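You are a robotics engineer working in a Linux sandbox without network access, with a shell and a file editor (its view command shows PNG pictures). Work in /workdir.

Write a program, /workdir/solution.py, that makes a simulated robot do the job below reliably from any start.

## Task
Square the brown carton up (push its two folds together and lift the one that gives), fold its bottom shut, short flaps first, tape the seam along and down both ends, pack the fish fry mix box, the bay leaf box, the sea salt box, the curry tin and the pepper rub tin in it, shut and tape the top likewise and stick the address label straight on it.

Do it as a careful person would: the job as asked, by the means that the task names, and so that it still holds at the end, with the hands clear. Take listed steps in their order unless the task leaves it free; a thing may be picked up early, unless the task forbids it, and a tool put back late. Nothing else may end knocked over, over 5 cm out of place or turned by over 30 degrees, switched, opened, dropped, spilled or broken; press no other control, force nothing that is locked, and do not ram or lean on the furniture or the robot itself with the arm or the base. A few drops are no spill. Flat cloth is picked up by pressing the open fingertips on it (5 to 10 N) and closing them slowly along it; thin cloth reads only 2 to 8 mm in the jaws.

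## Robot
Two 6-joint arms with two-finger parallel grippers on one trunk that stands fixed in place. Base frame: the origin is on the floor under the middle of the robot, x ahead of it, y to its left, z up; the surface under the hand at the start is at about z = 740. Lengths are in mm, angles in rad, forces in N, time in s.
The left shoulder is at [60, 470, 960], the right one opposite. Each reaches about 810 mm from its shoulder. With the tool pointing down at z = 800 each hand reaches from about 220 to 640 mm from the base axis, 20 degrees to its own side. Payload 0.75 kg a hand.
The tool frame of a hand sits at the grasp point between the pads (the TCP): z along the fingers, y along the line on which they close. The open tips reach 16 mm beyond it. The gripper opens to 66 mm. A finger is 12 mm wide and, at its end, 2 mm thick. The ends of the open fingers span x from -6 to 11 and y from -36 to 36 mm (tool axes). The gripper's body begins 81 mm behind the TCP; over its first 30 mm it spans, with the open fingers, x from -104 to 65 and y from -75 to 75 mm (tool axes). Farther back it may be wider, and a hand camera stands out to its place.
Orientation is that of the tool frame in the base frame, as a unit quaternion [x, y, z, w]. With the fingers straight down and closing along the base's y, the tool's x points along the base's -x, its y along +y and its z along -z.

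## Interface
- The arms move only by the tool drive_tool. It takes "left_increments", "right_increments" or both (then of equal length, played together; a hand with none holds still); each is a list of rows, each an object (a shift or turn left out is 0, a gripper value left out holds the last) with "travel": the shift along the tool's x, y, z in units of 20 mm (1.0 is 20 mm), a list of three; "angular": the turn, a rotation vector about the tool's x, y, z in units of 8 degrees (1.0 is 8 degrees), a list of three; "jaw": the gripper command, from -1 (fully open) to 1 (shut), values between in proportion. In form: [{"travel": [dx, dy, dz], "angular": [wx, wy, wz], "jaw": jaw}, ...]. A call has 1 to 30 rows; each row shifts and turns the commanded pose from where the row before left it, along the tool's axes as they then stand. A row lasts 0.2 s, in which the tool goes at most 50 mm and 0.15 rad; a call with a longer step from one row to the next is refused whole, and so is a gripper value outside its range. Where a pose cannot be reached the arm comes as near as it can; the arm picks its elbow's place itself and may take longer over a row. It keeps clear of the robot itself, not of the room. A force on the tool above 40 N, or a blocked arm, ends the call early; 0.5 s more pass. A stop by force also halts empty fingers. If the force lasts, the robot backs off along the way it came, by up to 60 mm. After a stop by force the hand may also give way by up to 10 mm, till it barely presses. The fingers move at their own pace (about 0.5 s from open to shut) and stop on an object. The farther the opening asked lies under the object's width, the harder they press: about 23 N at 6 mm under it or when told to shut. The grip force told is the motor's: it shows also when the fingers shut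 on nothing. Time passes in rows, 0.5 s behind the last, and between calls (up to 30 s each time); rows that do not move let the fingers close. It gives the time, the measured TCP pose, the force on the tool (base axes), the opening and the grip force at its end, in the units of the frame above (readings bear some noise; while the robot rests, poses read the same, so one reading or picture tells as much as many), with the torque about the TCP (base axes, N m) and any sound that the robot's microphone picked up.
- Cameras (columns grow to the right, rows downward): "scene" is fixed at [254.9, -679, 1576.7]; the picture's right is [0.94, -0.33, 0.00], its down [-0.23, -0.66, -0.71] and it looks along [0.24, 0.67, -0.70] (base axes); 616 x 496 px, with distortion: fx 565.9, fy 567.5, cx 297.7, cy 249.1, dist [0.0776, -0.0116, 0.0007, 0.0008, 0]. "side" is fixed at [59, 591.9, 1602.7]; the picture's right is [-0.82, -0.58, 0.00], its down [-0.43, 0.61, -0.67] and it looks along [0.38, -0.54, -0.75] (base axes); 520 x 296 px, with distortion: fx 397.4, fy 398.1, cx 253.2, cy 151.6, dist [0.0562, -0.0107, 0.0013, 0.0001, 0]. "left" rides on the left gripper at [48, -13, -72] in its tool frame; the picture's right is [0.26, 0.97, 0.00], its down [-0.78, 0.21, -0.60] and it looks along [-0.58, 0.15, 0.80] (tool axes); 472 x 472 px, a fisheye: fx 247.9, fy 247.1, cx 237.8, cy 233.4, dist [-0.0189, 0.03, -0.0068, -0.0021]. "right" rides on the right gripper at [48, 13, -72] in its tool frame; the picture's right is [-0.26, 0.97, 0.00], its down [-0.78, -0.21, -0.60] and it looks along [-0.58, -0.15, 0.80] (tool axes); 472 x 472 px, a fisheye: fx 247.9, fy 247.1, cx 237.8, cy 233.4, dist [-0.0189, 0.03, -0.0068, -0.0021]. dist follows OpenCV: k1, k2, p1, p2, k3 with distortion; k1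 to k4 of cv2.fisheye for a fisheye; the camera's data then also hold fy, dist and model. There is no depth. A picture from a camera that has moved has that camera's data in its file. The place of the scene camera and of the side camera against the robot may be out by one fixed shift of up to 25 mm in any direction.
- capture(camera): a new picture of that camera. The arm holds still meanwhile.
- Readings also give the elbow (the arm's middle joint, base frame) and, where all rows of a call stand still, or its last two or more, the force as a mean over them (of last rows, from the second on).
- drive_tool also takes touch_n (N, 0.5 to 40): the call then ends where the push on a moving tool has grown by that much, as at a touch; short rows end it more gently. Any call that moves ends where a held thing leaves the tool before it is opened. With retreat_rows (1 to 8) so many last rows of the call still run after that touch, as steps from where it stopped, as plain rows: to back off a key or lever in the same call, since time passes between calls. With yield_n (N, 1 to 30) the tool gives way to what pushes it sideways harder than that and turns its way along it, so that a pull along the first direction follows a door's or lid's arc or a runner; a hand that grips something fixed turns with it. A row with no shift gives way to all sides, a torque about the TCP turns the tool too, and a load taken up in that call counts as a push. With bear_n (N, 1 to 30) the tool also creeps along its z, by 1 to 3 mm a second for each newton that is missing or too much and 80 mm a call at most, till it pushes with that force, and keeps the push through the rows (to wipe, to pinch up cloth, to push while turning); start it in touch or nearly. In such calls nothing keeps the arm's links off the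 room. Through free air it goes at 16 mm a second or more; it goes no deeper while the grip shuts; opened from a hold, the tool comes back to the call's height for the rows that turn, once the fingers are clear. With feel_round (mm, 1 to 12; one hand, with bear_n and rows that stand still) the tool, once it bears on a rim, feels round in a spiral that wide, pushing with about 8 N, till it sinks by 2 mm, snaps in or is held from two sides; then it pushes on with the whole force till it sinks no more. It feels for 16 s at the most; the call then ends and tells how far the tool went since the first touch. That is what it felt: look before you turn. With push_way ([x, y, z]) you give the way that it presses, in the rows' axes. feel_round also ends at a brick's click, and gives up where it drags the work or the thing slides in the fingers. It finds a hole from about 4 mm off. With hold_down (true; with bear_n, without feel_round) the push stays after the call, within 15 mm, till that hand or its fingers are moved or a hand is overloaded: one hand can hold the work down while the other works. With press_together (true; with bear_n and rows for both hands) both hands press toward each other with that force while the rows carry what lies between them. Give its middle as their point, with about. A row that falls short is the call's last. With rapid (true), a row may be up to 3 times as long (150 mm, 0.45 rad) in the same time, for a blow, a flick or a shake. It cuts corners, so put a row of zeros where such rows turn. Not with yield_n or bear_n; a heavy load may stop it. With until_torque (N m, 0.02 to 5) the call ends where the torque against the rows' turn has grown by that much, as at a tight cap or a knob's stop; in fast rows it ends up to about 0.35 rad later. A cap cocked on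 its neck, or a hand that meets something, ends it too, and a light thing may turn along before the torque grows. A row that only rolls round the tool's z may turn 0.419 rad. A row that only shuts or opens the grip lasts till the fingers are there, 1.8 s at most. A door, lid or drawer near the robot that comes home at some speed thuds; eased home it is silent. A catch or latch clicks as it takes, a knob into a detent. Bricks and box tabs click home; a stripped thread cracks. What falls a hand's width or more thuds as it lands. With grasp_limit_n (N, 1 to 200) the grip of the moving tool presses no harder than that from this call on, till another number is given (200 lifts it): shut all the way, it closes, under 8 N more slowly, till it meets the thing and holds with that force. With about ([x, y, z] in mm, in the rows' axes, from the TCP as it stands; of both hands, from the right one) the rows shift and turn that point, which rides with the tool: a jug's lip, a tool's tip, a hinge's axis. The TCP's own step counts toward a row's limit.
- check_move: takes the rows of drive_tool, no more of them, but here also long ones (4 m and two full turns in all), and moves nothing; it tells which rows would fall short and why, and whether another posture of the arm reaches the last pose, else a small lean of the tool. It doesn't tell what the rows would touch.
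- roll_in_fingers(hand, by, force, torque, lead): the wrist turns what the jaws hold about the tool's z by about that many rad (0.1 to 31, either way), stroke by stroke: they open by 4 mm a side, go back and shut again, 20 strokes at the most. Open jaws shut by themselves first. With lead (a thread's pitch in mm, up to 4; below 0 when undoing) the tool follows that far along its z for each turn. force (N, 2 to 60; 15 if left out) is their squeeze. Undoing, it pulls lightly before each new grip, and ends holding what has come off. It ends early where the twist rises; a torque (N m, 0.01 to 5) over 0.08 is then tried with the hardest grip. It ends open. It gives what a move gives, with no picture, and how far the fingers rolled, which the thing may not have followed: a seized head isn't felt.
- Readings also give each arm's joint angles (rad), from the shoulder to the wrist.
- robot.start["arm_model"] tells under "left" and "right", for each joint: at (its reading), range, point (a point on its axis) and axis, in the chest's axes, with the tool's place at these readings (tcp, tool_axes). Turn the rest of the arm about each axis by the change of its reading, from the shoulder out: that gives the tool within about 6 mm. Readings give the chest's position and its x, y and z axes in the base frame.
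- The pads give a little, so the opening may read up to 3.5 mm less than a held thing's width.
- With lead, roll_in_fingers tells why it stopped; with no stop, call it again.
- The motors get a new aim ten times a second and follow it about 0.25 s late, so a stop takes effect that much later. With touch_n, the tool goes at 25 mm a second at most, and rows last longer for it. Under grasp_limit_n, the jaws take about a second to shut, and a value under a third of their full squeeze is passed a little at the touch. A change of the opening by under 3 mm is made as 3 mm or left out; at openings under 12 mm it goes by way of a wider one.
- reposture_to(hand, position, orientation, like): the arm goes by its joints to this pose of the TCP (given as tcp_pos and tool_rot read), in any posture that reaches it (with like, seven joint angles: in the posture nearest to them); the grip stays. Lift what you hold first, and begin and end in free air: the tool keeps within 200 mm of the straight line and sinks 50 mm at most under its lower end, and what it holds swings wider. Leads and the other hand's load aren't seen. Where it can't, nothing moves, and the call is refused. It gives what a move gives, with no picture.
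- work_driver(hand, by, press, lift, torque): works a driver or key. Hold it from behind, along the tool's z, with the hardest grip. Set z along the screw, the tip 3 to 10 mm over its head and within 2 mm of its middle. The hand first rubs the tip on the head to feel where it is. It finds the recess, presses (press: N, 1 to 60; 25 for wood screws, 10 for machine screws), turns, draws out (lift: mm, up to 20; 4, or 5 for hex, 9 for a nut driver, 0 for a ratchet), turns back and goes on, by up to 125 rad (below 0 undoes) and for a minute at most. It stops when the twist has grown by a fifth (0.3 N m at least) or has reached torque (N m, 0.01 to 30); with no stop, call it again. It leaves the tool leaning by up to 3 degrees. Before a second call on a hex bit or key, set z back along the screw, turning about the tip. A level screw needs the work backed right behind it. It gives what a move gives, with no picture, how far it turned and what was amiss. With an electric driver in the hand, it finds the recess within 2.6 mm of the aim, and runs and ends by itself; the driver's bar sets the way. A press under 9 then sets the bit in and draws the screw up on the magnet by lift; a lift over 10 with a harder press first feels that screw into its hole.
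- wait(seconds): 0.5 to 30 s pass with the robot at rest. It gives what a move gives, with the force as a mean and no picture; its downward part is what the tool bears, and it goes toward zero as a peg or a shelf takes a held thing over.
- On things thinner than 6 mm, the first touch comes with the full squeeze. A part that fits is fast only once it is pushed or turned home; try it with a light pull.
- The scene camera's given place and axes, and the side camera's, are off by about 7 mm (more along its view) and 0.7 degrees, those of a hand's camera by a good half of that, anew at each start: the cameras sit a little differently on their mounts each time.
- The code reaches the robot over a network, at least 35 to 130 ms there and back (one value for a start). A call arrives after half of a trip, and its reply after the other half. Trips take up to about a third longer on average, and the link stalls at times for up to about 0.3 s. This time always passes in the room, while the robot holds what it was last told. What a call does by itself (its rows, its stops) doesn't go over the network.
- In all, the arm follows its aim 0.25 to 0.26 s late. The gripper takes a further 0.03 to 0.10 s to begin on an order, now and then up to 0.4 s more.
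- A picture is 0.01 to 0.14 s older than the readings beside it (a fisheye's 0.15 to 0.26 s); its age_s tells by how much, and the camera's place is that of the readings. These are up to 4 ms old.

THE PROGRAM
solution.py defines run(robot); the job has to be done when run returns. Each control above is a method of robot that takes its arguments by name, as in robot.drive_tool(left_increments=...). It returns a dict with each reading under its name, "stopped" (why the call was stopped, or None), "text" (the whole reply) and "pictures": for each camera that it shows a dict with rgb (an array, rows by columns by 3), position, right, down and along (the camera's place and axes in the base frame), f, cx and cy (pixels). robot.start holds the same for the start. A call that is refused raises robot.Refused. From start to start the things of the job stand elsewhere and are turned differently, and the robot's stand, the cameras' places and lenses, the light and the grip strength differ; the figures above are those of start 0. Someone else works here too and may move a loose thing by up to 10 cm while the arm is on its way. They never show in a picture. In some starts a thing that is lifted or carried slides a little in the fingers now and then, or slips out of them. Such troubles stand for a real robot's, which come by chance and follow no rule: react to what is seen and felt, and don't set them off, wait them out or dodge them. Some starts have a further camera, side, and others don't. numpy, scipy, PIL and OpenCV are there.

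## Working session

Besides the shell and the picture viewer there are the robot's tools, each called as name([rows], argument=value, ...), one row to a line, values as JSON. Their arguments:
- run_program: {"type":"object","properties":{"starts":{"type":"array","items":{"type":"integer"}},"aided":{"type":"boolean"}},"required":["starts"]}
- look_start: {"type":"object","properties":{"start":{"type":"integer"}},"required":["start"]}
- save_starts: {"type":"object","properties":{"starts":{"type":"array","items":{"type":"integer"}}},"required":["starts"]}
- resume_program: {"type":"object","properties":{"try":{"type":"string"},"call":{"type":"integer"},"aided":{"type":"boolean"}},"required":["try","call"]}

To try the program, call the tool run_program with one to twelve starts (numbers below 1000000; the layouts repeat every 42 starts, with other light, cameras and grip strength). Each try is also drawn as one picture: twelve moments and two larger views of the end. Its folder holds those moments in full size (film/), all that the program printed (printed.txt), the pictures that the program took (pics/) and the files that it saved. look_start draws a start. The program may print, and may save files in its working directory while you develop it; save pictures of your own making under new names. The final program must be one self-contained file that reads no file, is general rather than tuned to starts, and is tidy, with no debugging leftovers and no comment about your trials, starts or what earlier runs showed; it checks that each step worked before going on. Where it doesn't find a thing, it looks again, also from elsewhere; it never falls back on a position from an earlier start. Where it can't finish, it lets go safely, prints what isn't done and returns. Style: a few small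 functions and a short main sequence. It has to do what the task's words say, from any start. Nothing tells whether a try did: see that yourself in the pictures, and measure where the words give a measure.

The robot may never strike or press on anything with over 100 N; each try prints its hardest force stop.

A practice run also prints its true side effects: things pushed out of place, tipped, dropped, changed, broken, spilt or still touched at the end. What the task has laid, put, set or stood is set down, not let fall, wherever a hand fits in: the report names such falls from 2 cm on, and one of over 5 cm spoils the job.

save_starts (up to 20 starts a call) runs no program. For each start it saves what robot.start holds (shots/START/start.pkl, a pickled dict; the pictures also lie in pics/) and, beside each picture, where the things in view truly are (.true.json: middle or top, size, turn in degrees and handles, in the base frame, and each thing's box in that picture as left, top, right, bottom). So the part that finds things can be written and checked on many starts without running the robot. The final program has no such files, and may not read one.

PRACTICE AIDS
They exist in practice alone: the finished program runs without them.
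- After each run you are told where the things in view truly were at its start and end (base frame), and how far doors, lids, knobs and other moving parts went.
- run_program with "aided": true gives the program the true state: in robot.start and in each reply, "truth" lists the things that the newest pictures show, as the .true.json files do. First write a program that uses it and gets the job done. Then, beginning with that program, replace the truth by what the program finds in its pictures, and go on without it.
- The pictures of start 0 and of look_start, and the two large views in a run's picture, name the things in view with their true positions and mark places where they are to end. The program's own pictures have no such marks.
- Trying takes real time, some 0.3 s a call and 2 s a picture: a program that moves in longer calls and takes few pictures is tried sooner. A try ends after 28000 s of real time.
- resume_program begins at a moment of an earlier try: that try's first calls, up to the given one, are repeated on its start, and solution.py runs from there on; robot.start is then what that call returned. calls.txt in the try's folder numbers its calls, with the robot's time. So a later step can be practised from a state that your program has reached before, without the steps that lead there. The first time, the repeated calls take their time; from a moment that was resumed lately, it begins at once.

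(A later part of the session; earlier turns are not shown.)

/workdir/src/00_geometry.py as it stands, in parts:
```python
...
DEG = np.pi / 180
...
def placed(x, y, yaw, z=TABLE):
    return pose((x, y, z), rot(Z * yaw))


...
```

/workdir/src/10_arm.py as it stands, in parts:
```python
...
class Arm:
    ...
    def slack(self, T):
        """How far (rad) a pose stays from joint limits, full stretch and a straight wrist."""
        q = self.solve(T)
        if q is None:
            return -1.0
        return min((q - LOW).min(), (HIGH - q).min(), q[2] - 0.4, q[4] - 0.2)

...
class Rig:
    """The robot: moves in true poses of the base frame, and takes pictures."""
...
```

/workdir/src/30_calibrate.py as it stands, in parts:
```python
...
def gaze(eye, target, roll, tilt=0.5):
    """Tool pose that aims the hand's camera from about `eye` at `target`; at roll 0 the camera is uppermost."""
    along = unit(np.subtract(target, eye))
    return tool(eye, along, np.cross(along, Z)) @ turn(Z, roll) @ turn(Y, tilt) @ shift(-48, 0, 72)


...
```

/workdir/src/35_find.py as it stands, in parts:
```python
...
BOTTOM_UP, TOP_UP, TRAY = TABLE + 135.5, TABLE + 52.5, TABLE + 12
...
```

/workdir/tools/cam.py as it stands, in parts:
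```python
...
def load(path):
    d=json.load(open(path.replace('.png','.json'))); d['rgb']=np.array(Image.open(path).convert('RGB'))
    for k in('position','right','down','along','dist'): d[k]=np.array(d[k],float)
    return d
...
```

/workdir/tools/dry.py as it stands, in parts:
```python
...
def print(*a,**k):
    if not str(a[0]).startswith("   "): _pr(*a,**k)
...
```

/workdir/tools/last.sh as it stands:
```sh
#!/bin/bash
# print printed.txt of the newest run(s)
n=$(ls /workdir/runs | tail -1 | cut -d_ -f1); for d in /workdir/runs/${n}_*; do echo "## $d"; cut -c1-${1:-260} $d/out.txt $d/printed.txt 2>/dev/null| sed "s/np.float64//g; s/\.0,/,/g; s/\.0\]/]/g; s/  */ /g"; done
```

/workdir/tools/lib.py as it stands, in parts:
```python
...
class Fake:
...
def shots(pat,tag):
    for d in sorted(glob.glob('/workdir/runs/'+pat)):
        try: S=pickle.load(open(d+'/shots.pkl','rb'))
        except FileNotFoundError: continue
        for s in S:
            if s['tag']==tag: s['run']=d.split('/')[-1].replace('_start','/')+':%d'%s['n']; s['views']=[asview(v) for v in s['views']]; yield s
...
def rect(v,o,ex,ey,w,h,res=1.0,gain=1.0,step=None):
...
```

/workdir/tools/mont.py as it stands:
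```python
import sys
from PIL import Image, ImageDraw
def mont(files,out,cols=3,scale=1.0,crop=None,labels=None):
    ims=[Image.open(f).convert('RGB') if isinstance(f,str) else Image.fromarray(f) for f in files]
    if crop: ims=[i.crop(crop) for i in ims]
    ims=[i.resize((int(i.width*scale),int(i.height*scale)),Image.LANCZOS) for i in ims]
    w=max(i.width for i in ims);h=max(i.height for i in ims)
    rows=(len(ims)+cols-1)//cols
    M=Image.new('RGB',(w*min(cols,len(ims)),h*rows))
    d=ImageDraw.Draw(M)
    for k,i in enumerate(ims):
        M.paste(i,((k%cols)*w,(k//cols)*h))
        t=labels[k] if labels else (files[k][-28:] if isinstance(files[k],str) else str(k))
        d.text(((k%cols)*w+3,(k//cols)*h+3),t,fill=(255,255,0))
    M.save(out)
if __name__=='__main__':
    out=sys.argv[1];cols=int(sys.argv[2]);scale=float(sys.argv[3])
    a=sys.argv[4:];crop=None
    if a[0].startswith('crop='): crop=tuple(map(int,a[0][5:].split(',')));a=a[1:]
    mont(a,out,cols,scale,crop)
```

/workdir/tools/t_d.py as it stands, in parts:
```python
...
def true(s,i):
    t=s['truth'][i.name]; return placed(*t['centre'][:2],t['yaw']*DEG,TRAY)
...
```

run_program(starts=[43,47,54,61,63,70], aided=true)

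```text
start 43: the program ran to its end; ended at 132 s after 84 calls; force stops 0; side effects: none; picture: runs/084_start43/film.png
truly, at the start (base frame, mm): brown carton middle [468.0, 17.0, 742.0], turned -91.0 degrees; fish fry mix box middle [564.0, 276.0, 772.0], turned -136.0 degrees; brown carton inside top [423.0, 17.0, 828.0], turned -91.0 degrees; bay leaf box middle [537.0, 384.0, 767.0], turned -136.0 degrees; sea salt box middle [397.0, 388.0, 769.0], turned -136.0 degrees; curry tin middle [457.0, 315.0, 772.0], turned -139.0 degrees; pepper rub tin middle [476.0, 457.0, 772.0], turned -139.0 degrees; address label middle [678.0, -419.0, 815.0], turned -72.0 degrees; brown carton back bottom flap middle [372.0, -152.0, 752.0], turned to 0.0 degrees (shut 90.0, open 0.0); brown carton front bottom flap middle [374.0, 18.0, 742.0], turned to 0.0 degrees (shut 90.0, open 0.0); brown carton left bottom flap middle [378.0, 53.0, 749.0], turned to 0.0 degrees (shut 90.0, open 0.0); brown carton right bottom flap middle [376.0, -187.0, 745.0], turned to -0.0 degrees (shut 90.0, open 0.0); seasoning board middle [502.0, 347.0, 746.0], turned -139.0 degrees; brown carton back wall middle [466.0, -153.0, 752.0], turned to 178.0 degrees (shut 90.0, open 0.0); brown carton left wall middle [468.0, 52.0, 749.0], turned to 2.0 degrees (shut 90.0, open 0.0); brown carton right wall middle [466.0, -188.0, 745.0], turned to 2.0 degrees (shut 90.0, open 0.0)
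truly, at the end (base frame, mm): fish fry mix box middle [564.0, 276.0, 772.0], turned -136.0 degrees; brown carton inside top [423.0, 17.0, 828.0], turned -91.0 degrees; bay leaf box middle [537.0, 384.0, 767.0], turned -136.0 degrees; sea salt box middle [397.0, 388.0, 769.0], turned -136.0 degrees; curry tin middle [457.0, 315.0, 772.0], turned -139.0 degrees; pepper rub tin middle [476.0, 457.0, 772.0], turned -139.0 degrees; address label middle [678.0, -419.0, 815.0], turned -72.0 degrees; brown carton back top flap middle [560.0, -154.0, 752.0], turned to 0.0 degrees (shut 90.0, open 0.0); brown carton back wall middle [466.0, -153.0, 752.0], turned to 178.0 degrees (shut 90.0, open 0.0); brown carton right top flap middle [555.0, -189.0, 745.0], turned to -0.0 degrees (shut 90.0, open 0.0); brown carton right wall middle [466.0, -188.0, 745.0], turned to 2.0 degrees (shut 90.0, open 0.0); brown carton back bottom flap middle [372.0, -152.0, 752.0], turned to 0.0 degrees (shut 90.0, open 0.0); seasoning board middle [502.0, 347.0, 746.0], turned -139.0 degrees; brown carton front top flap middle [562.0, 16.0, 742.0], turned to 0.0 degrees (shut 90.0, open 0.0); brown carton right bottom flap middle [376.0, -187.0, 745.0], turned to -0.0 degrees (shut 90.0, open 0.0); brown carton left top flap middle [558.0, 51.0, 749.0], turned to 0.0 degrees (shut 90.0, open 0.0)
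truly, parts that move: brown carton back bottom flap turns from 90 (shut) to 0 (open) degrees: 0 at the start, 0 to 0 on the way, 0 at the end; brown carton front bottom flap turns from 90 (shut) to 0 (open) degrees: 0 at the start, 0 to 0 on the way, 0 at the end; brown carton left bottom flap turns from 90 (shut) to 0 (open) degrees: 0 at the start, 0 to 0 on the way, 0 at the end; brown carton right bottom flap turns from 90 (shut) to 0 (open) degrees: -0 at the start, -0 to -0 on the way, -0 at the end; brown carton back wall turns from 90 (shut) to 0 (open) degrees: 178 at the start, 178 to 178 on the way, 178 at the end; brown carton left wall turns from 90 (shut) to 0 (open) degrees: 2 at the start, 2 to 2 on the way, 2 at the end; brown carton right wall turns from 90 (shut) to 0 (open) degrees: 2 at the start, 2 to 2 on the way, 2 at the end; brown carton back top flap turns from 90 (shut) to 0 (open) degrees: 0 at the start, 0 to 0 on the way, 0 at the end

start 47: the program ran to its end; ended at 106 s after 69 calls; force stops 0; side effects: none; picture: runs/084_start47/film.png
truly, at the start (base frame, mm): brown carton middle [484.0, -39.0, 742.0], turned -86.0 degrees; fish fry mix box middle [521.0, 288.0, 772.0], turned 99.0 degrees; brown carton inside top [440.0, -42.0, 828.0], turned -86.0 degrees; bay leaf box middle [625.0, 249.0, 767.0], turned 99.0 degrees; sea salt box middle [709.0, 361.0, 769.0], turned 99.0 degrees; curry tin middle [614.0, 353.0, 772.0], turned 96.0 degrees; pepper rub tin middle [720.0, 257.0, 772.0], turned 96.0 degrees; address label middle [728.0, -403.0, 815.0], turned -65.0 degrees; brown carton front bottom flap middle [391.0, -45.0, 742.0], turned to 0.0 degrees (shut 90.0, open 0.0); brown carton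 left bottom flap middle [392.0, -10.0, 749.0], turned to 0.0 degrees (shut 90.0, open 0.0); brown carton back bottom flap middle [402.0, -215.0, 752.0], turned to 0.0 degrees (shut 90.0, open 0.0); brown carton left wall middle [482.0, -4.0, 749.0], turned to 2.0 degrees (shut 90.0, open 0.0); brown carton back wall middle [496.0, -209.0, 752.0], turned to 178.0 degrees (shut 90.0, open 0.0); brown carton left top flap middle [572.0, 2.0, 749.0], turned to 0.0 degrees (shut 90.0, open 0.0); brown carton front top flap middle [578.0, -33.0, 742.0], turned to 0.0 degrees (shut 90.0, open 0.0); brown carton back top flap middle [589.0, -203.0, 752.0], turned to 0.0 degrees (shut 90.0, open 0.0)
truly, at the end (base frame, mm): brown carton middle [484.0, -39.0, 742.0], turned -86.0 degrees; fish fry mix box middle [521.0, 288.0, 772.0], turned 99.0 degrees; brown carton inside top [440.0, -42.0, 828.0], turned -86.0 degrees; bay leaf box middle [625.0, 249.0, 767.0], turned 99.0 degrees; sea salt box middle [709.0, 361.0, 769.0], turned 99.0 degrees; curry tin middle [614.0, 353.0, 772.0], turned 96.0 degrees; pepper rub tin middle [720.0, 257.0, 772.0], turned 96.0 degrees; address label middle [728.0, -403.0, 815.0], turned -65.0 degrees; seasoning board middle [615.0, 298.0, 746.0], turned 96.0 degrees; red tape gun middle [457.0, -436.0, 769.0], turned -25.0 degrees; brown carton left top flap middle [572.0, 2.0, 749.0], turned to 0.0 degrees (shut 90.0, open 0.0); brown carton right bottom flap middle [408.0, -250.0, 745.0], turned to -0.0 degrees (shut 90.0, open 0.0); label feeder middle [751.0, -392.0, 777.0], turned -65.0 degrees; brown carton right wall middle [498.0, -244.0, 745.0], turned to 2.0 degrees (shut 90.0, open 0.0)
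truly, parts that move: brown carton front bottom flap turns from 90 (shut) to 0 (open) degrees: 0 at the start, 0 to 0 on the way, 0 at the end; brown carton left bottom flap turns from 90 (shut) to 0 (open) degrees: 0 at the start, 0 to 0 on the way, 0 at the end; brown carton back bottom flap turns from 90 (shut) to 0 (open) degrees: 0 at the start, 0 to 0 on the way, 0 at the end; brown carton left wall turns from 90 (shut) to 0 (open) degrees: 2 at the start, 2 to 2 on the way, 2 at the end; brown carton back wall turns from 90 (shut) to 0 (open) degrees: 178 at the start, 178 to 178 on the way, 178 at the end; brown carton left top flap turns from 90 (shut) to 0 (open) degrees: 0 at the start, 0 to 0 on the way, 0 at the end; brown carton front top flap turns from 90 (shut) to 0 (open) degrees: 0 at the start, 0 to 0 on the way, 0 at the end; brown carton back top flap turns from 90 (shut) to 0 (open) degrees: 0 at the start, 0 to 0 on the way, 0 at the end

start 54: the program ran to its end; ended at 121 s after 81 calls; force stops 1, the hardest at 40 N; side effects: none; picture: runs/084_start54/film.png
truly, at the start (base frame, mm): brown carton middle [295.0, 97.0, 742.0], turned -66.0 degrees; fish fry mix box middle [358.0, 442.0, 772.0], turned 98.0 degrees; brown carton inside top [255.0, 79.0, 828.0], turned -66.0 degrees; bay leaf box middle [462.0, 401.0, 767.0], turned 98.0 degrees; sea salt box middle [547.0, 512.0, 769.0], turned 98.0 degrees; curry tin middle [453.0, 506.0, 772.0], turned 95.0 degrees; pepper rub tin middle [557.0, 408.0, 772.0], turned 95.0 degrees; address label middle [603.0, -293.0, 815.0], turned -76.0 degrees; brown carton left wall middle [281.0, 129.0, 749.0], turned to 2.0 degrees (shut 90.0, open 0.0); brown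 carton front bottom flap middle [210.0, 59.0, 742.0], turned to 0.0 degrees (shut 90.0, open 0.0); brown carton left bottom flap middle [199.0, 93.0, 749.0], turned to 0.0 degrees (shut 90.0, open 0.0); brown carton back wall middle [365.0, -57.0, 752.0], turned to 178.0 degrees (shut 90.0, open 0.0); brown carton front top flap middle [381.0, 136.0, 742.0], turned to 0.0 degrees (shut 90.0, open 0.0); brown carton left top flap middle [363.0, 166.0, 749.0], turned to 0.0 degrees (shut 90.0, open 0.0); brown carton back bottom flap middle [279.0, -96.0, 752.0], turned to 0.0 degrees (shut 90.0, open 0.0); brown carton right wall middle [379.0, -90.0, 745.0], turned to 2.0 degrees (shut 90.0, open 0.0)
truly, at the end (base frame, mm): fish fry mix box middle [358.0, 442.0, 772.0], turned 98.0 degrees; brown carton inside top [255.0, 79.0, 828.0], turned -66.0 degrees; bay leaf box middle [462.0, 401.0, 767.0], turned 98.0 degrees; sea salt box middle [547.0, 512.0, 769.0], turned 98.0 degrees; curry tin middle [453.0, 506.0, 772.0], turned 95.0 degrees; pepper rub tin middle [557.0, 408.0, 772.0], turned 95.0 degrees; address label middle [603.0, -293.0, 815.0], turned -76.0 degrees; label feeder middle [628.0, -287.0, 777.0], turned -76.0 degrees; red tape gun middle [357.0, -253.0, 769.0], turned -13.0 degrees; seasoning board middle [453.0, 450.0, 746.0], turned 95.0 degrees; brown carton right top flap middle [461.0, -53.0, 745.0], turned to -0.0 degrees (shut 90.0, open 0.0); brown carton right wall middle [379.0, -90.0, 745.0], turned to 2.0 degrees (shut 90.0, open 0.0); brown carton back top flap middle [450.0, -19.0, 752.0], turned to 0.0 degrees (shut 90.0, open 0.0); brown carton back wall middle [365.0, -57.0, 752.0], turned to 178.0 degrees (shut 90.0, open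 0.0); brown carton back bottom flap middle [279.0, -96.0, 752.0], turned to 0.0 degrees (shut 90.0, open 0.0); linen tray middle [518.0, 925.0, 765.0], turned -90.0 degrees
truly, parts that move: brown carton left wall turns from 90 (shut) to 0 (open) degrees: 2 at the start, 2 to 2 on the way, 2 at the end; brown carton front bottom flap turns from 90 (shut) to 0 (open) degrees: 0 at the start, 0 to 0 on the way, 0 at the end; brown carton left bottom flap turns from 90 (shut) to 0 (open) degrees: 0 at the start, 0 to 0 on the way, 0 at the end; brown carton back wall turns from 90 (shut) to 0 (open) degrees: 178 at the start, 178 to 178 on the way, 178 at the end; brown carton front top flap turns from 90 (shut) to 0 (open) degrees: 0 at the start, 0 to 0 on the way, 0 at the end; brown carton left top flap turns from 90 (shut) to 0 (open) degrees: 0 at the start, 0 to 0 on the way, 0 at the end; brown carton back bottom flap turns from 90 (shut) to 0 (open) degrees: 0 at the start, 0 to 0 on the way, 0 at the end; brown carton right wall turns from 90 (shut) to 0 (open) degrees: 2 at the start, 2 to 2 on the way, 2 at the end

start 61: the program ran to its end; ended at 117 s after 81 calls; force stops 1, the hardest at 40 N; side effects: none; picture: runs/084_start61/film.png
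truly, at the start (base frame, mm): brown carton middle [343.0, 149.0, 742.0], turned -67.0 degrees; fish fry mix box middle [622.0, 418.0, 772.0], turned -88.0 degrees; brown carton inside top [302.0, 132.0, 828.0], turned -67.0 degrees; bay leaf box middle [523.0, 469.0, 767.0], turned -88.0 degrees; sea salt box middle [426.0, 368.0, 769.0], turned -88.0 degrees; curry tin middle [521.0, 364.0, 772.0], turned -91.0 degrees; pepper rub tin middle [428.0, 473.0, 772.0], turned -91.0 degrees; address label middle [651.0, -309.0, 815.0], turned -94.0 degrees; brown carton back bottom flap middle [324.0, -44.0, 752.0], turned to 0.0 degrees (shut 90.0, open 0.0); brown carton front bottom flap middle [257.0, 112.0, 742.0], turned to 0.0 degrees (shut 90.0, open 0.0); brown carton back wall middle [411.0, -7.0, 752.0], turned to 178.0 degrees (shut 90.0, open 0.0); brown carton left bottom flap middle [247.0, 146.0, 749.0], turned to 0.0 degrees (shut 90.0, open 0.0); brown carton left wall middle [329.0, 181.0, 749.0], turned to 2.0 degrees (shut 90.0, open 0.0); brown carton back top flap middle [497.0, 30.0, 752.0], turned to 0.0 degrees (shut 90.0, open 0.0); brown carton left top flap middle [412.0, 217.0, 749.0], turned to 0.0 degrees (shut 90.0, open 0.0); seasoning board middle [527.0, 419.0, 746.0], turned -91.0 degrees
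truly, at the end (base frame, mm): fish fry mix box middle [622.0, 418.0, 772.0], turned -88.0 degrees; brown carton inside top [302.0, 132.0, 828.0], turned -67.0 degrees; bay leaf box middle [523.0, 469.0, 767.0], turned -88.0 degrees; sea salt box middle [426.0, 368.0, 769.0], turned -88.0 degrees; curry tin middle [521.0, 364.0, 772.0], turned -91.0 degrees; pepper rub tin middle [428.0, 473.0, 772.0], turned -91.0 degrees; address label middle [651.0, -309.0, 815.0], turned -94.0 degrees; label feeder middle [677.0, -311.0, 777.0], turned -94.0 degrees; red tape gun middle [427.0, -266.0, 769.0], turned 13.0 degrees; seasoning board middle [527.0, 419.0, 746.0], turned -91.0 degrees; brown carton left top flap middle [412.0, 217.0, 749.0], turned to 0.0 degrees (shut 90.0, open 0.0); brown carton front top flap middle [430.0, 186.0, 742.0], turned to 0.0 degrees (shut 90.0, open 0.0); brown carton left wall middle [329.0, 181.0, 749.0], turned to 2.0 degrees (shut 90.0, open 0.0); brown carton left bottom flap middle [247.0, 146.0, 749.0], turned to 0.0 degrees (shut 90.0, open 0.0); brown carton front bottom flap middle [257.0, 112.0, 742.0], turned to 0.0 degrees (shut 90.0, open 0.0); brown carton back top flap middle [497.0, 30.0, 752.0], turned to 0.0 degrees (shut 90.0, open 0.0)
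truly, parts that move: brown carton back bottom flap turns from 90 (shut) to 0 (open) degrees: 0 at the start, 0 to 0 on the way, 0 at the end; brown carton front bottom flap turns from 90 (shut) to 0 (open) degrees: 0 at the start, 0 to 0 on the way, 0 at the end; brown carton back wall turns from 90 (shut) to 0 (open) degrees: 178 at the start, 178 to 178 on the way, 178 at the end; brown carton left bottom flap turns from 90 (shut) to 0 (open) degrees: 0 at the start, 0 to 0 on the way, 0 at the end; brown carton left wall turns from 90 (shut) to 0 (open) degrees: 2 at the start, 2 to 2 on the way, 2 at the end; brown carton back top flap turns from 90 (shut) to 0 (open) degrees: 0 at the start, 0 to 0 on the way, 0 at the end; brown carton left top flap turns from 90 (shut) to 0 (open) degrees: 0 at the start, 0 to 0 on the way, 0 at the end; brown carton front top flap turns from 90 (shut) to 0 (open) degrees: 0 at the start, 0 to 0 on the way, 0 at the end

start 63: the program ran to its end; ended at 126 s after 87 calls; force stops 0; side effects: none; picture: runs/084_start63/film.png
truly, at the start (base frame, mm): brown carton middle [371.0, -119.0, 742.0], turned -105.0 degrees; fish fry mix box middle [335.0, 260.0, 772.0], turned 79.0 degrees; brown carton inside top [328.0, -108.0, 828.0], turned -105.0 degrees; bay leaf box middle [420.0, 187.0, 767.0], turned 79.0 degrees; sea salt box middle [537.0, 264.0, 769.0], turned 79.0 degrees; curry tin middle [445.0, 289.0, 772.0], turned 76.0 degrees; pepper rub tin middle [511.0, 162.0, 772.0], turned 76.0 degrees; address label middle [575.0, -504.0, 815.0], turned -94.0 degrees; brown carton left wall middle [380.0, -85.0, 749.0], turned to 2.0 degrees (shut 90.0, open 0.0); brown carton left top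 flap middle [467.0, -109.0, 749.0], turned to 0.0 degrees (shut 90.0, open 0.0); brown carton front top flap middle [462.0, -144.0, 742.0], turned to 0.0 degrees (shut 90.0, open 0.0); brown carton left bottom flap middle [294.0, -62.0, 749.0], turned to 0.0 degrees (shut 90.0, open 0.0); brown carton back wall middle [327.0, -283.0, 752.0], turned to 178.0 degrees (shut 90.0, open 0.0); brown carton front bottom flap middle [281.0, -95.0, 742.0], turned to 0.0 degrees (shut 90.0, open 0.0); brown carton back top flap middle [418.0, -308.0, 752.0], turned to 0.0 degrees (shut 90.0, open 0.0); brown carton back bottom flap middle [237.0, -259.0, 752.0], turned to 0.0 degrees (shut 90.0, open 0.0)
truly, at the end (base frame, mm): brown carton middle [371.0, -119.0, 742.0], turned -105.0 degrees; fish fry mix box middle [335.0, 260.0, 772.0], turned 79.0 degrees; brown carton inside top [328.0, -108.0, 828.0], turned -105.0 degrees; bay leaf box middle [420.0, 187.0, 767.0], turned 79.0 degrees; sea salt box middle [537.0, 264.0, 769.0], turned 79.0 degrees; curry tin middle [445.0, 289.0, 772.0], turned 76.0 degrees; pepper rub tin middle [511.0, 162.0, 772.0], turned 76.0 degrees; address label middle [575.0, -504.0, 815.0], turned -94.0 degrees; brown carton left top flap middle [467.0, -109.0, 749.0], turned to 0.0 degrees (shut 90.0, open 0.0); brown carton front top flap middle [462.0, -144.0, 742.0], turned to 0.0 degrees (shut 90.0, open 0.0); brown carton left wall middle [380.0, -85.0, 749.0], turned to 2.0 degrees (shut 90.0, open 0.0); carton leaflet middle [736.0, -183.0, 873.0], turned -77.0 degrees; seasoning board middle [427.0, 237.0, 746.0], turned 76.0 degrees; brown carton back top flap middle [418.0, -308.0, 752.0], turned to 0.0 degrees (shut 90.0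, open 0.0); brown carton left bottom flap middle [294.0, -62.0, 749.0], turned to 0.0 degrees (shut 90.0, open 0.0); brown carton back wall middle [327.0, -283.0, 752.0], turned to 178.0 degrees (shut 90.0, open 0.0)
truly, parts that move: brown carton left wall turns from 90 (shut) to 0 (open) degrees: 2 at the start, 2 to 2 on the way, 2 at the end; brown carton left top flap turns from 90 (shut) to 0 (open) degrees: 0 at the start, 0 to 0 on the way, 0 at the end; brown carton front top flap turns from 90 (shut) to 0 (open) degrees: 0 at the start, 0 to 0 on the way, 0 at the end; brown carton left bottom flap turns from 90 (shut) to 0 (open) degrees: 0 at the start, 0 to 0 on the way, 0 at the end; brown carton back wall turns from 90 (shut) to 0 (open) degrees: 178 at the start, 178 to 178 on the way, 178 at the end; brown carton front bottom flap turns from 90 (shut) to 0 (open) degrees: 0 at the start, 0 to 0 on the way, 0 at the end; brown carton back top flap turns from 90 (shut) to 0 (open) degrees: 0 at the start, 0 to 0 on the way, 0 at the end; brown carton back bottom flap turns from 90 (shut) to 0 (open) degrees: 0 at the start, 0 to 0 on the way, 0 at the end

start 70: the program ran to its end; ended at 123 s after 83 calls; force stops 1, the hardest at 41 N; side effects: parcel gun was pushed out of place; picture: runs/084_start70/film.png
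truly, at the start (base frame, mm): brown carton middle [480.0, 38.0, 742.0], turned -98.0 degrees; fish fry mix box middle [527.0, 392.0, 772.0], turned 79.0 degrees; brown carton inside top [436.0, 45.0, 828.0], turned -98.0 degrees; bay leaf box middle [612.0, 320.0, 767.0], turned 79.0 degrees; sea salt box middle [729.0, 397.0, 769.0], turned 79.0 degrees; curry tin middle [637.0, 422.0, 772.0], turned 76.0 degrees; pepper rub tin middle [704.0, 295.0, 772.0], turned 76.0 degrees; address label middle [697.0, -360.0, 815.0], turned -81.0 degrees; brown carton back bottom flap middle [362.0, -116.0, 752.0], turned to 0.0 degrees (shut 90.0, open 0.0); brown carton right bottom flap middle [361.0, -151.0, 745.0], turned to -0.0 degrees (shut 90.0, open 0.0); brown carton front bottom flap middle [387.0, 52.0, 742.0], turned to 0.0 degrees (shut 90.0, open 0.0); brown carton back wall middle [455.0, -130.0, 752.0], turned to 178.0 degrees (shut 90.0, open 0.0); brown carton right wall middle [450.0, -165.0, 745.0], turned to 2.0 degrees (shut 90.0, open 0.0); brown carton left bottom flap middle [396.0, 86.0, 749.0], turned to 0.0 degrees (shut 90.0, open 0.0); brown carton left wall middle [485.0, 73.0, 749.0], turned to 2.0 degrees (shut 90.0, open 0.0); seasoning board middle [619.0, 370.0, 746.0], turned 76.0 degrees
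truly, at the end (base frame, mm): fish fry mix box middle [527.0, 392.0, 772.0], turned 79.0 degrees; brown carton inside top [458.0, 45.0, 828.0], turned -112.0 degrees; bay leaf box middle [612.0, 320.0, 767.0], turned 79.0 degrees; sea salt box middle [729.0, 397.0, 769.0], turned 79.0 degrees; curry tin middle [637.0, 422.0, 772.0], turned 76.0 degrees; pepper rub tin middle [704.0, 295.0, 772.0], turned 76.0 degrees; address label middle [695.0, -322.0, 815.0], turned -131.0 degrees; label feeder middle [722.0, -355.0, 777.0], turned -81.0 degrees; seasoning board middle [619.0, 370.0, 746.0], turned 76.0 degrees; red tape gun middle [414.0, -358.0, 769.0], turned -23.0 degrees; brown carton right top flap middle [507.0, -195.0, 745.0], turned to -0.1 degrees (shut 90.0, open 0.0); brown carton back top flap middle [524.0, -164.0, 751.0], turned to 0.5 degrees (shut 90.0, open 0.0); brown carton back wall middle [437.0, -129.0, 752.0], turned to 178.0 degrees (shut 90.0, open 0.0); brown carton front top flap middle [587.0, -6.0, 742.0], turned to 0.0 degrees (shut 90.0, open 0.0); brown carton back bottom flap middle [349.0, -94.0, 752.0], turned to 0.0 degrees (shut 90.0, open 0.0); brown carton left top flap middle [596.0, 28.0, 749.0], turned to 0.0 degrees (shut 90.0, open 0.0)
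truly, parts that move: brown carton back bottom flap turns from 90 (shut) to 0 (open) degrees: 0 at the start, 0 to 0 on the way, 0 at the end; brown carton right bottom flap turns from 90 (shut) to 0 (open) degrees: -0 at the start, -0 to -0 on the way, 0 at the end; brown carton front bottom flap turns from 90 (shut) to 0 (open) degrees: 0 at the start, 0 to 0 on the way, 0 at the end; brown carton back wall turns from 90 (shut) to 0 (open) degrees: 178 at the start, 178 to 178 on the way, 178 at the end; brown carton right wall turns from 90 (shut) to 0 (open) degrees: 2 at the start, 2 to 2 on the way, 2 at the end; brown carton left bottom flap turns from 90 (shut) to 0 (open) degrees: 0 at the start, 0 to 0 on the way, 0 at the end; brown carton left wall turns from 90 (shut) to 0 (open) degrees: 2 at the start, 2 to 2 on the way, 2 at the end; brown carton right top flap turns from 90 (shut) to 0 (open) degrees: -0 at the start, -0.1 to -0 on the way, -0.1 at the end
```

```bash
cd /workdir && tools/last.sh 220 | grep -v CHECKP; cd tools; cat > t_a.py <<'E'
from lib import *
ims=[];L=[]
for tag in('label0','label','sheet'):
    for s in shots('084_start43',tag):
        for v in s['views']: ims.append(v.rgb); L.append(s['run']+tag)
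mont(ims,'/tmp/a.png',3,1.1,labels=L)
E
python3 t_a.py
```

```text
## /workdir/runs/084_start43
offset [ 3. -3.6 0. ] yaw -0.0 first guess off [-5.9 14.4]
46 tape gun (489 -387 0)->(454 -406 -6) q[0.9, 0.86] err [ 2 -1 -1]
gun (454 -406 -6) (452 -406 -5)
min slack {'views_fromR': (0.1, 76), 'calibrateL': (0.09, 37)}
## /workdir/runs/084_start47
offset [2.7 2.6 0. ] yaw -0.1 first guess off [-19.4 5.4]
45 tape gun (505 -436 0)->(462 -435 -25) q[0.9, 0.93] err [ 2 -2 0]
gun (462 -435 -25) (460 -433 -25)
69 FAILED C [486.7, -36.4, 742] -86.0 0 
 line 1430, in experiment
StopIteration

min slack {'calibrateL': (0.14, 12)}
## /workdir/runs/084_start54
offset [-0.2 -0.9 0. ] yaw -0.1 first guess off [13.3 31.4]
47 tape gun (313 -304 0)->(357 -254 -14) q[0.6, 0.8] err [ 1 0 -1]
gun (357 -254 -14) (357 -254 -13)
 [81] STOPPED stopped in row 3 (right hand): the force on the tool passed its limit at 40
81 FAILED C None None None 
 line 1432, in experiment
 line 1406, in views_from
 line 657, in views_from
 line 274, in swing
 line 1312, in _p
 line 250, in play
<run_path>.Failed: stopped in row 3 (right hand): the force on the tool passed its limit at 40 N (the readings are from after the stop); the commanded pose is now the measured one

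min slack {}
## /workdir/runs/084_start61
offset [-6.2 -1.4 0. ] yaw 0.3 first guess off [10.3 0.1]
47 tape gun (355 -252 0)->(423 -267 13) q[0.78, 0.76] err [3 0 0]
gun (423 -267 13) (421 -267 13)
 [81] STOPPED stopped in row 4 (right hand): the force on the tool passed its limit at 40
81 FAILED C None None None LW=2
 line 1432, in experiment
 line 1406, in views_from
 line 657, in views_from
 line 274, in swing
 line 1312, in _p
 line 250, in play
<run_path>.Failed: stopped in row 4 (right hand): the force on the tool passed its limit at 40 N (the readings are from after the stop); the commanded pose is now the measured one

min slack {}
## /workdir/runs/084_start63
offset [-0.7 -1.7 0. ] yaw -0.3 first guess off [-0.7 5.2]
46 tape gun (388 -521 0)->(342 -499 1) q[0.91, 0.9] err [ 1 -2 -1]
gun (342 -499 1) (341 -497 2)
min slack {'views_fromR': (0.12, 73)}
## /workdir/runs/084_start70
offset [-10.2 2.7 0. ] yaw -0.2 first guess off [ 28.9 -31.5]
48 tape gun (488 -359 0)->(460 -333 -6) q[0.88, 0.88] err [ 6 -3 -1]
gun (460 -333 -6) (454 -329 -5)
 [83] STOPPED stopped in row 9 (right hand): the force on the tool passed its limit at 41
83 FAILED C None None None 
 line 1432, in experiment
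 line 1406, in views_from
 line 657, in views_from
 line 274, in swing
 line 1312, in _p
 line 250, in play
<run_path>.Failed: stopped in row 9 (right hand): the force on the tool passed its limit at 41 N (the readings are from after the stop); the commanded pose is now the measured one

min slack {'views_fromR': (0.1, 45), 'calibrateL': (0.07, 12), 'calibrateR': (0.06, 40)}
```

View /tmp/a.png

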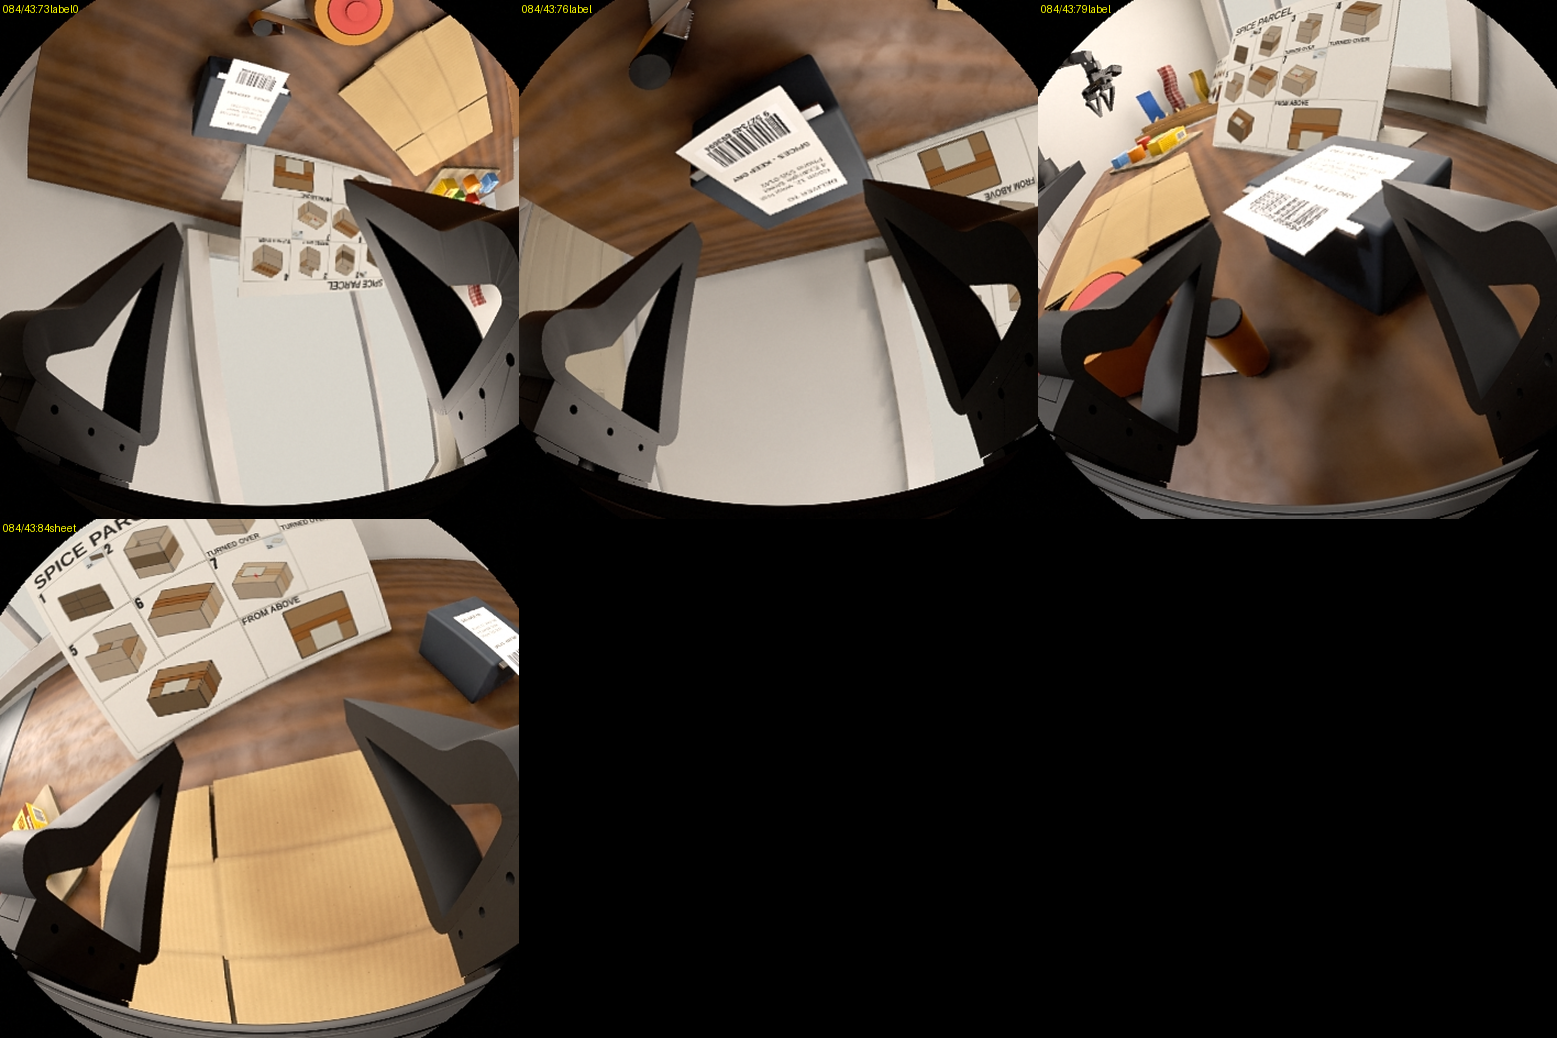

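```bash
cd /workdir/tools; grep -l -i goal ../shots/0/pics/*.json ../start0/pics/*.json; python3 - <<'E'
import json
d=json.load(open('/workdir/shots/0/pics/000_scene.true.json'))
for t in d['things']:
    if 'flap' not in t['name'] and 'wall' not in t['name']: print({k:v for k,v in t.items() if k!='box'})
E
cat > t_a.py <<'E'
from lib import *
ims=[]
s=next(shots('084_start63','sheet')); v=s['views'][0]
ims.append(cv2.resize(v.rgb[:260,:330],None,fx=2.4,fy=2.4,interpolation=cv2.INTER_CUBIC))
s=list(shots('084_start43','label'))
for w in s:
    if w['views']: v=w['views'][0]; t=w['truth']['address label']; print(w['truth'].get('label feeder'))
    else: continue
    T=placed(*t['centre'][:2],t['yaw']*DEG,815); ims.append(rect(v,T[:3,3],T[:3,0],-T[:3,1],180,200,.33,1.0,10))
mont(ims,'/tmp/a.png',3,.7)
E
python3 t_a.py
```

```text
{'name': 'brown carton', 'centre': [369.0, -12.0, 742.0], 'size': [240.0, 101.0, 4.0], 'yaw': -65.0, 'tilt': 0, 'foot_top_z': [740.0, 743.0]}
{'name': 'fish fry mix box', 'centre': [594.0, 417.0, 772.0], 'size': [115.0, 55.0, 40.0], 'yaw': -20.0, 'tilt': 0, 'foot_top_z': [752.0, 792.0]}
{'name': 'brown carton inside', 'top': [329.0, -30.0, 828.0], 'size': [228.0, 158.0], 'yaw': -65.0}
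{'name': 'bay leaf box', 'centre': [510.0, 344.0, 767.0], 'size': [70.0, 50.0, 30.0], 'yaw': -20.0, 'tilt': 0, 'foot_top_z': [752.0, 782.0]}
{'name': 'sea salt box', 'centre': [568.0, 217.0, 769.0], 'size': [70.0, 45.0, 35.0], 'yaw': -20.0, 'tilt': 0, 'foot_top_z': [752.0, 787.0]}
{'name': 'curry tin', 'centre': [607.0, 304.0, 772.0], 'size': [53.0, 53.0, 40.0], 'yaw': -23.0, 'tilt': 0, 'foot_top_z': [752.0, 792.0]}
{'name': 'pepper rub tin', 'centre': [471.0, 258.0, 772.0], 'size': [53.0, 53.0, 40.0], 'yaw': -23.0, 'tilt': 0, 'foot_top_z': [752.0, 792.0]}
{'name': 'address label', 'centre': [654.0, -401.0, 815.0], 'size': [76.0, 114.0, 0.0], 'yaw': -87.0, 'tilt': 0, 'foot_top_z': [814.0, 816.0]}
{'name': 'label feeder', 'centre': [706.0, -414.6, 777.0], 'size': [120.0, 118.0, 75.0], 'yaw': -72.0, 'tilt': 0, 'foot_top_z': [740.0, 815.0]}
{'name': 'label feeder', 'centre': [706.0, -414.6, 777.0], 'size': [120.0, 118.0, 75.0], 'yaw': -72.0, 'tilt': 0, 'foot_top_z': [740.0, 815.0]}
```

View /tmp/a.png

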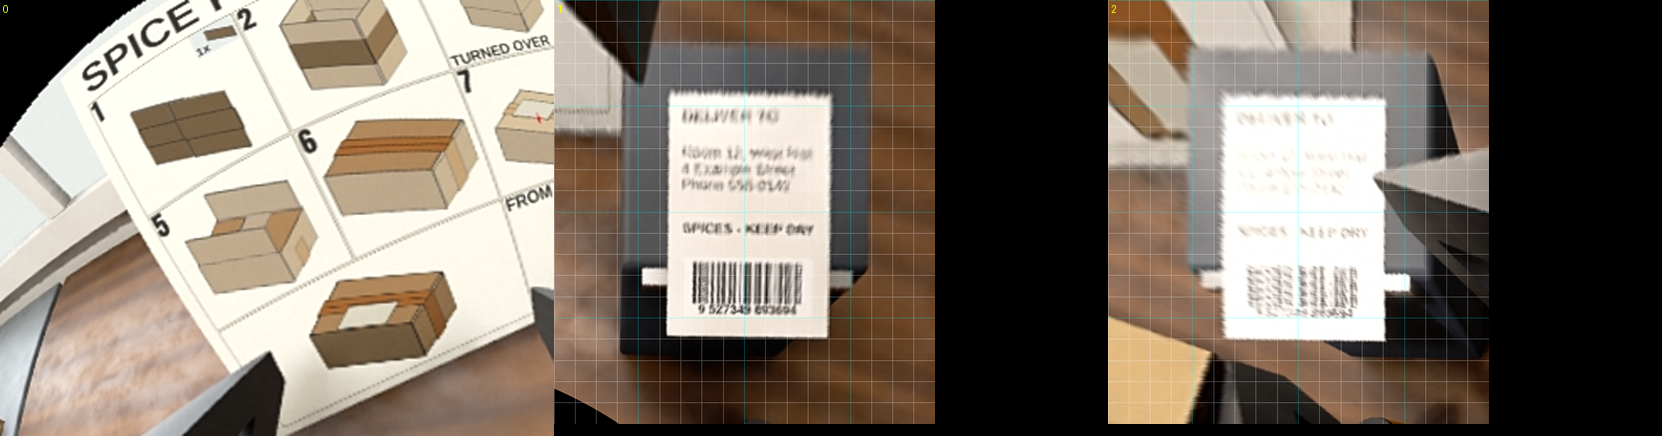

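```bash
cd /workdir
cd tools; cat > t_a.py <<'E'
from lib import *
ims=[];L=[]
for s in shots('084*','items'):
    c=np.array(s['truth']['seasoning board']['centre'])*(1,1,0)+(0,0,785)
    for v in s['views']: ims.append(rect(v,c,-Y,-X,400,400,1.6)); L.append(s['run'])
mont([ims[k] for j in range(3) for k in range(j,18,3)],'/tmp/a.png',6,1)
E
python3 t_a.py
```

```text
Traceback (most recent call last):
  File "/workdir/tools/t_a.py", line 6, in <module>
    mont([ims[k] for j in range(3) for k in range(j,18,3)],'/tmp/a.png',6,1)
          ~~~^^^
IndexError: list index out of range
```

View /tmp/a.png

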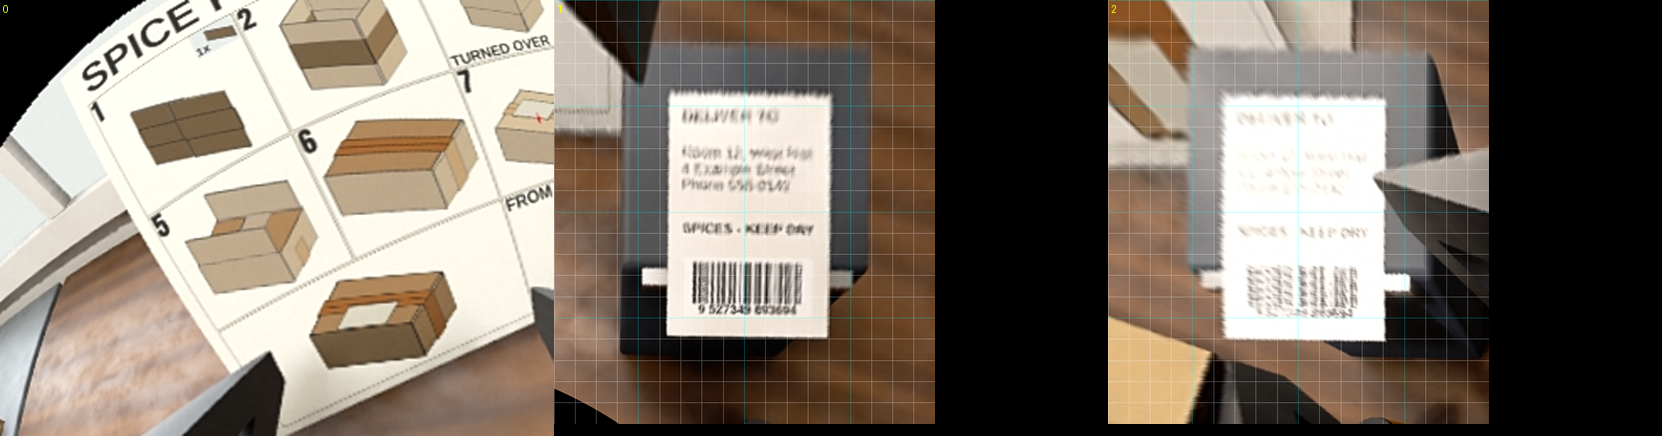

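```bash
cd /workdir/tools; cat > t_a.py <<'E'
from lib import *
ims=[];L=[]
arm=Rig(Fake(0)).left
for e,t in(((380,330,1150),(460,330)),((500,300,1150),(640,300)),((450,300,1130),(620,300)),((430,300,1100),(620,300)),((400,200,1150),(490,200)),((420,450,1150),(520,450)),((330,330,1130),(420,330))):
    print(e,arm.slack(gaze(np.array(e,float),(*t,TRAY),np.pi,.25)))
for s in shots('084*','items'):
    c=np.array(s['truth']['seasoning board']['centre'])*(1,1,0)+(0,0,785); print(len(s['views']))
    for v in s['views']: ims.append(rect(v,c,-Y,-X,400,400,1.6)); L.append(s['run'])
mont(ims[::2]+ims[1::2],'/tmp/a.png',6,1)
E
python3 t_a.py
```

```text
(380, 330, 1150) 0.49220638697938757
(500, 300, 1150) 0.09064448112606083
(450, 300, 1130) 0.6608118672582588
(430, 300, 1100) 0.8743523415855365
(400, 200, 1150) 0.3624481704456368
(420, 450, 1150) 0.5164497681799403
(330, 330, 1130) 0.6300606114506471
2
2
2
2
2
2
```

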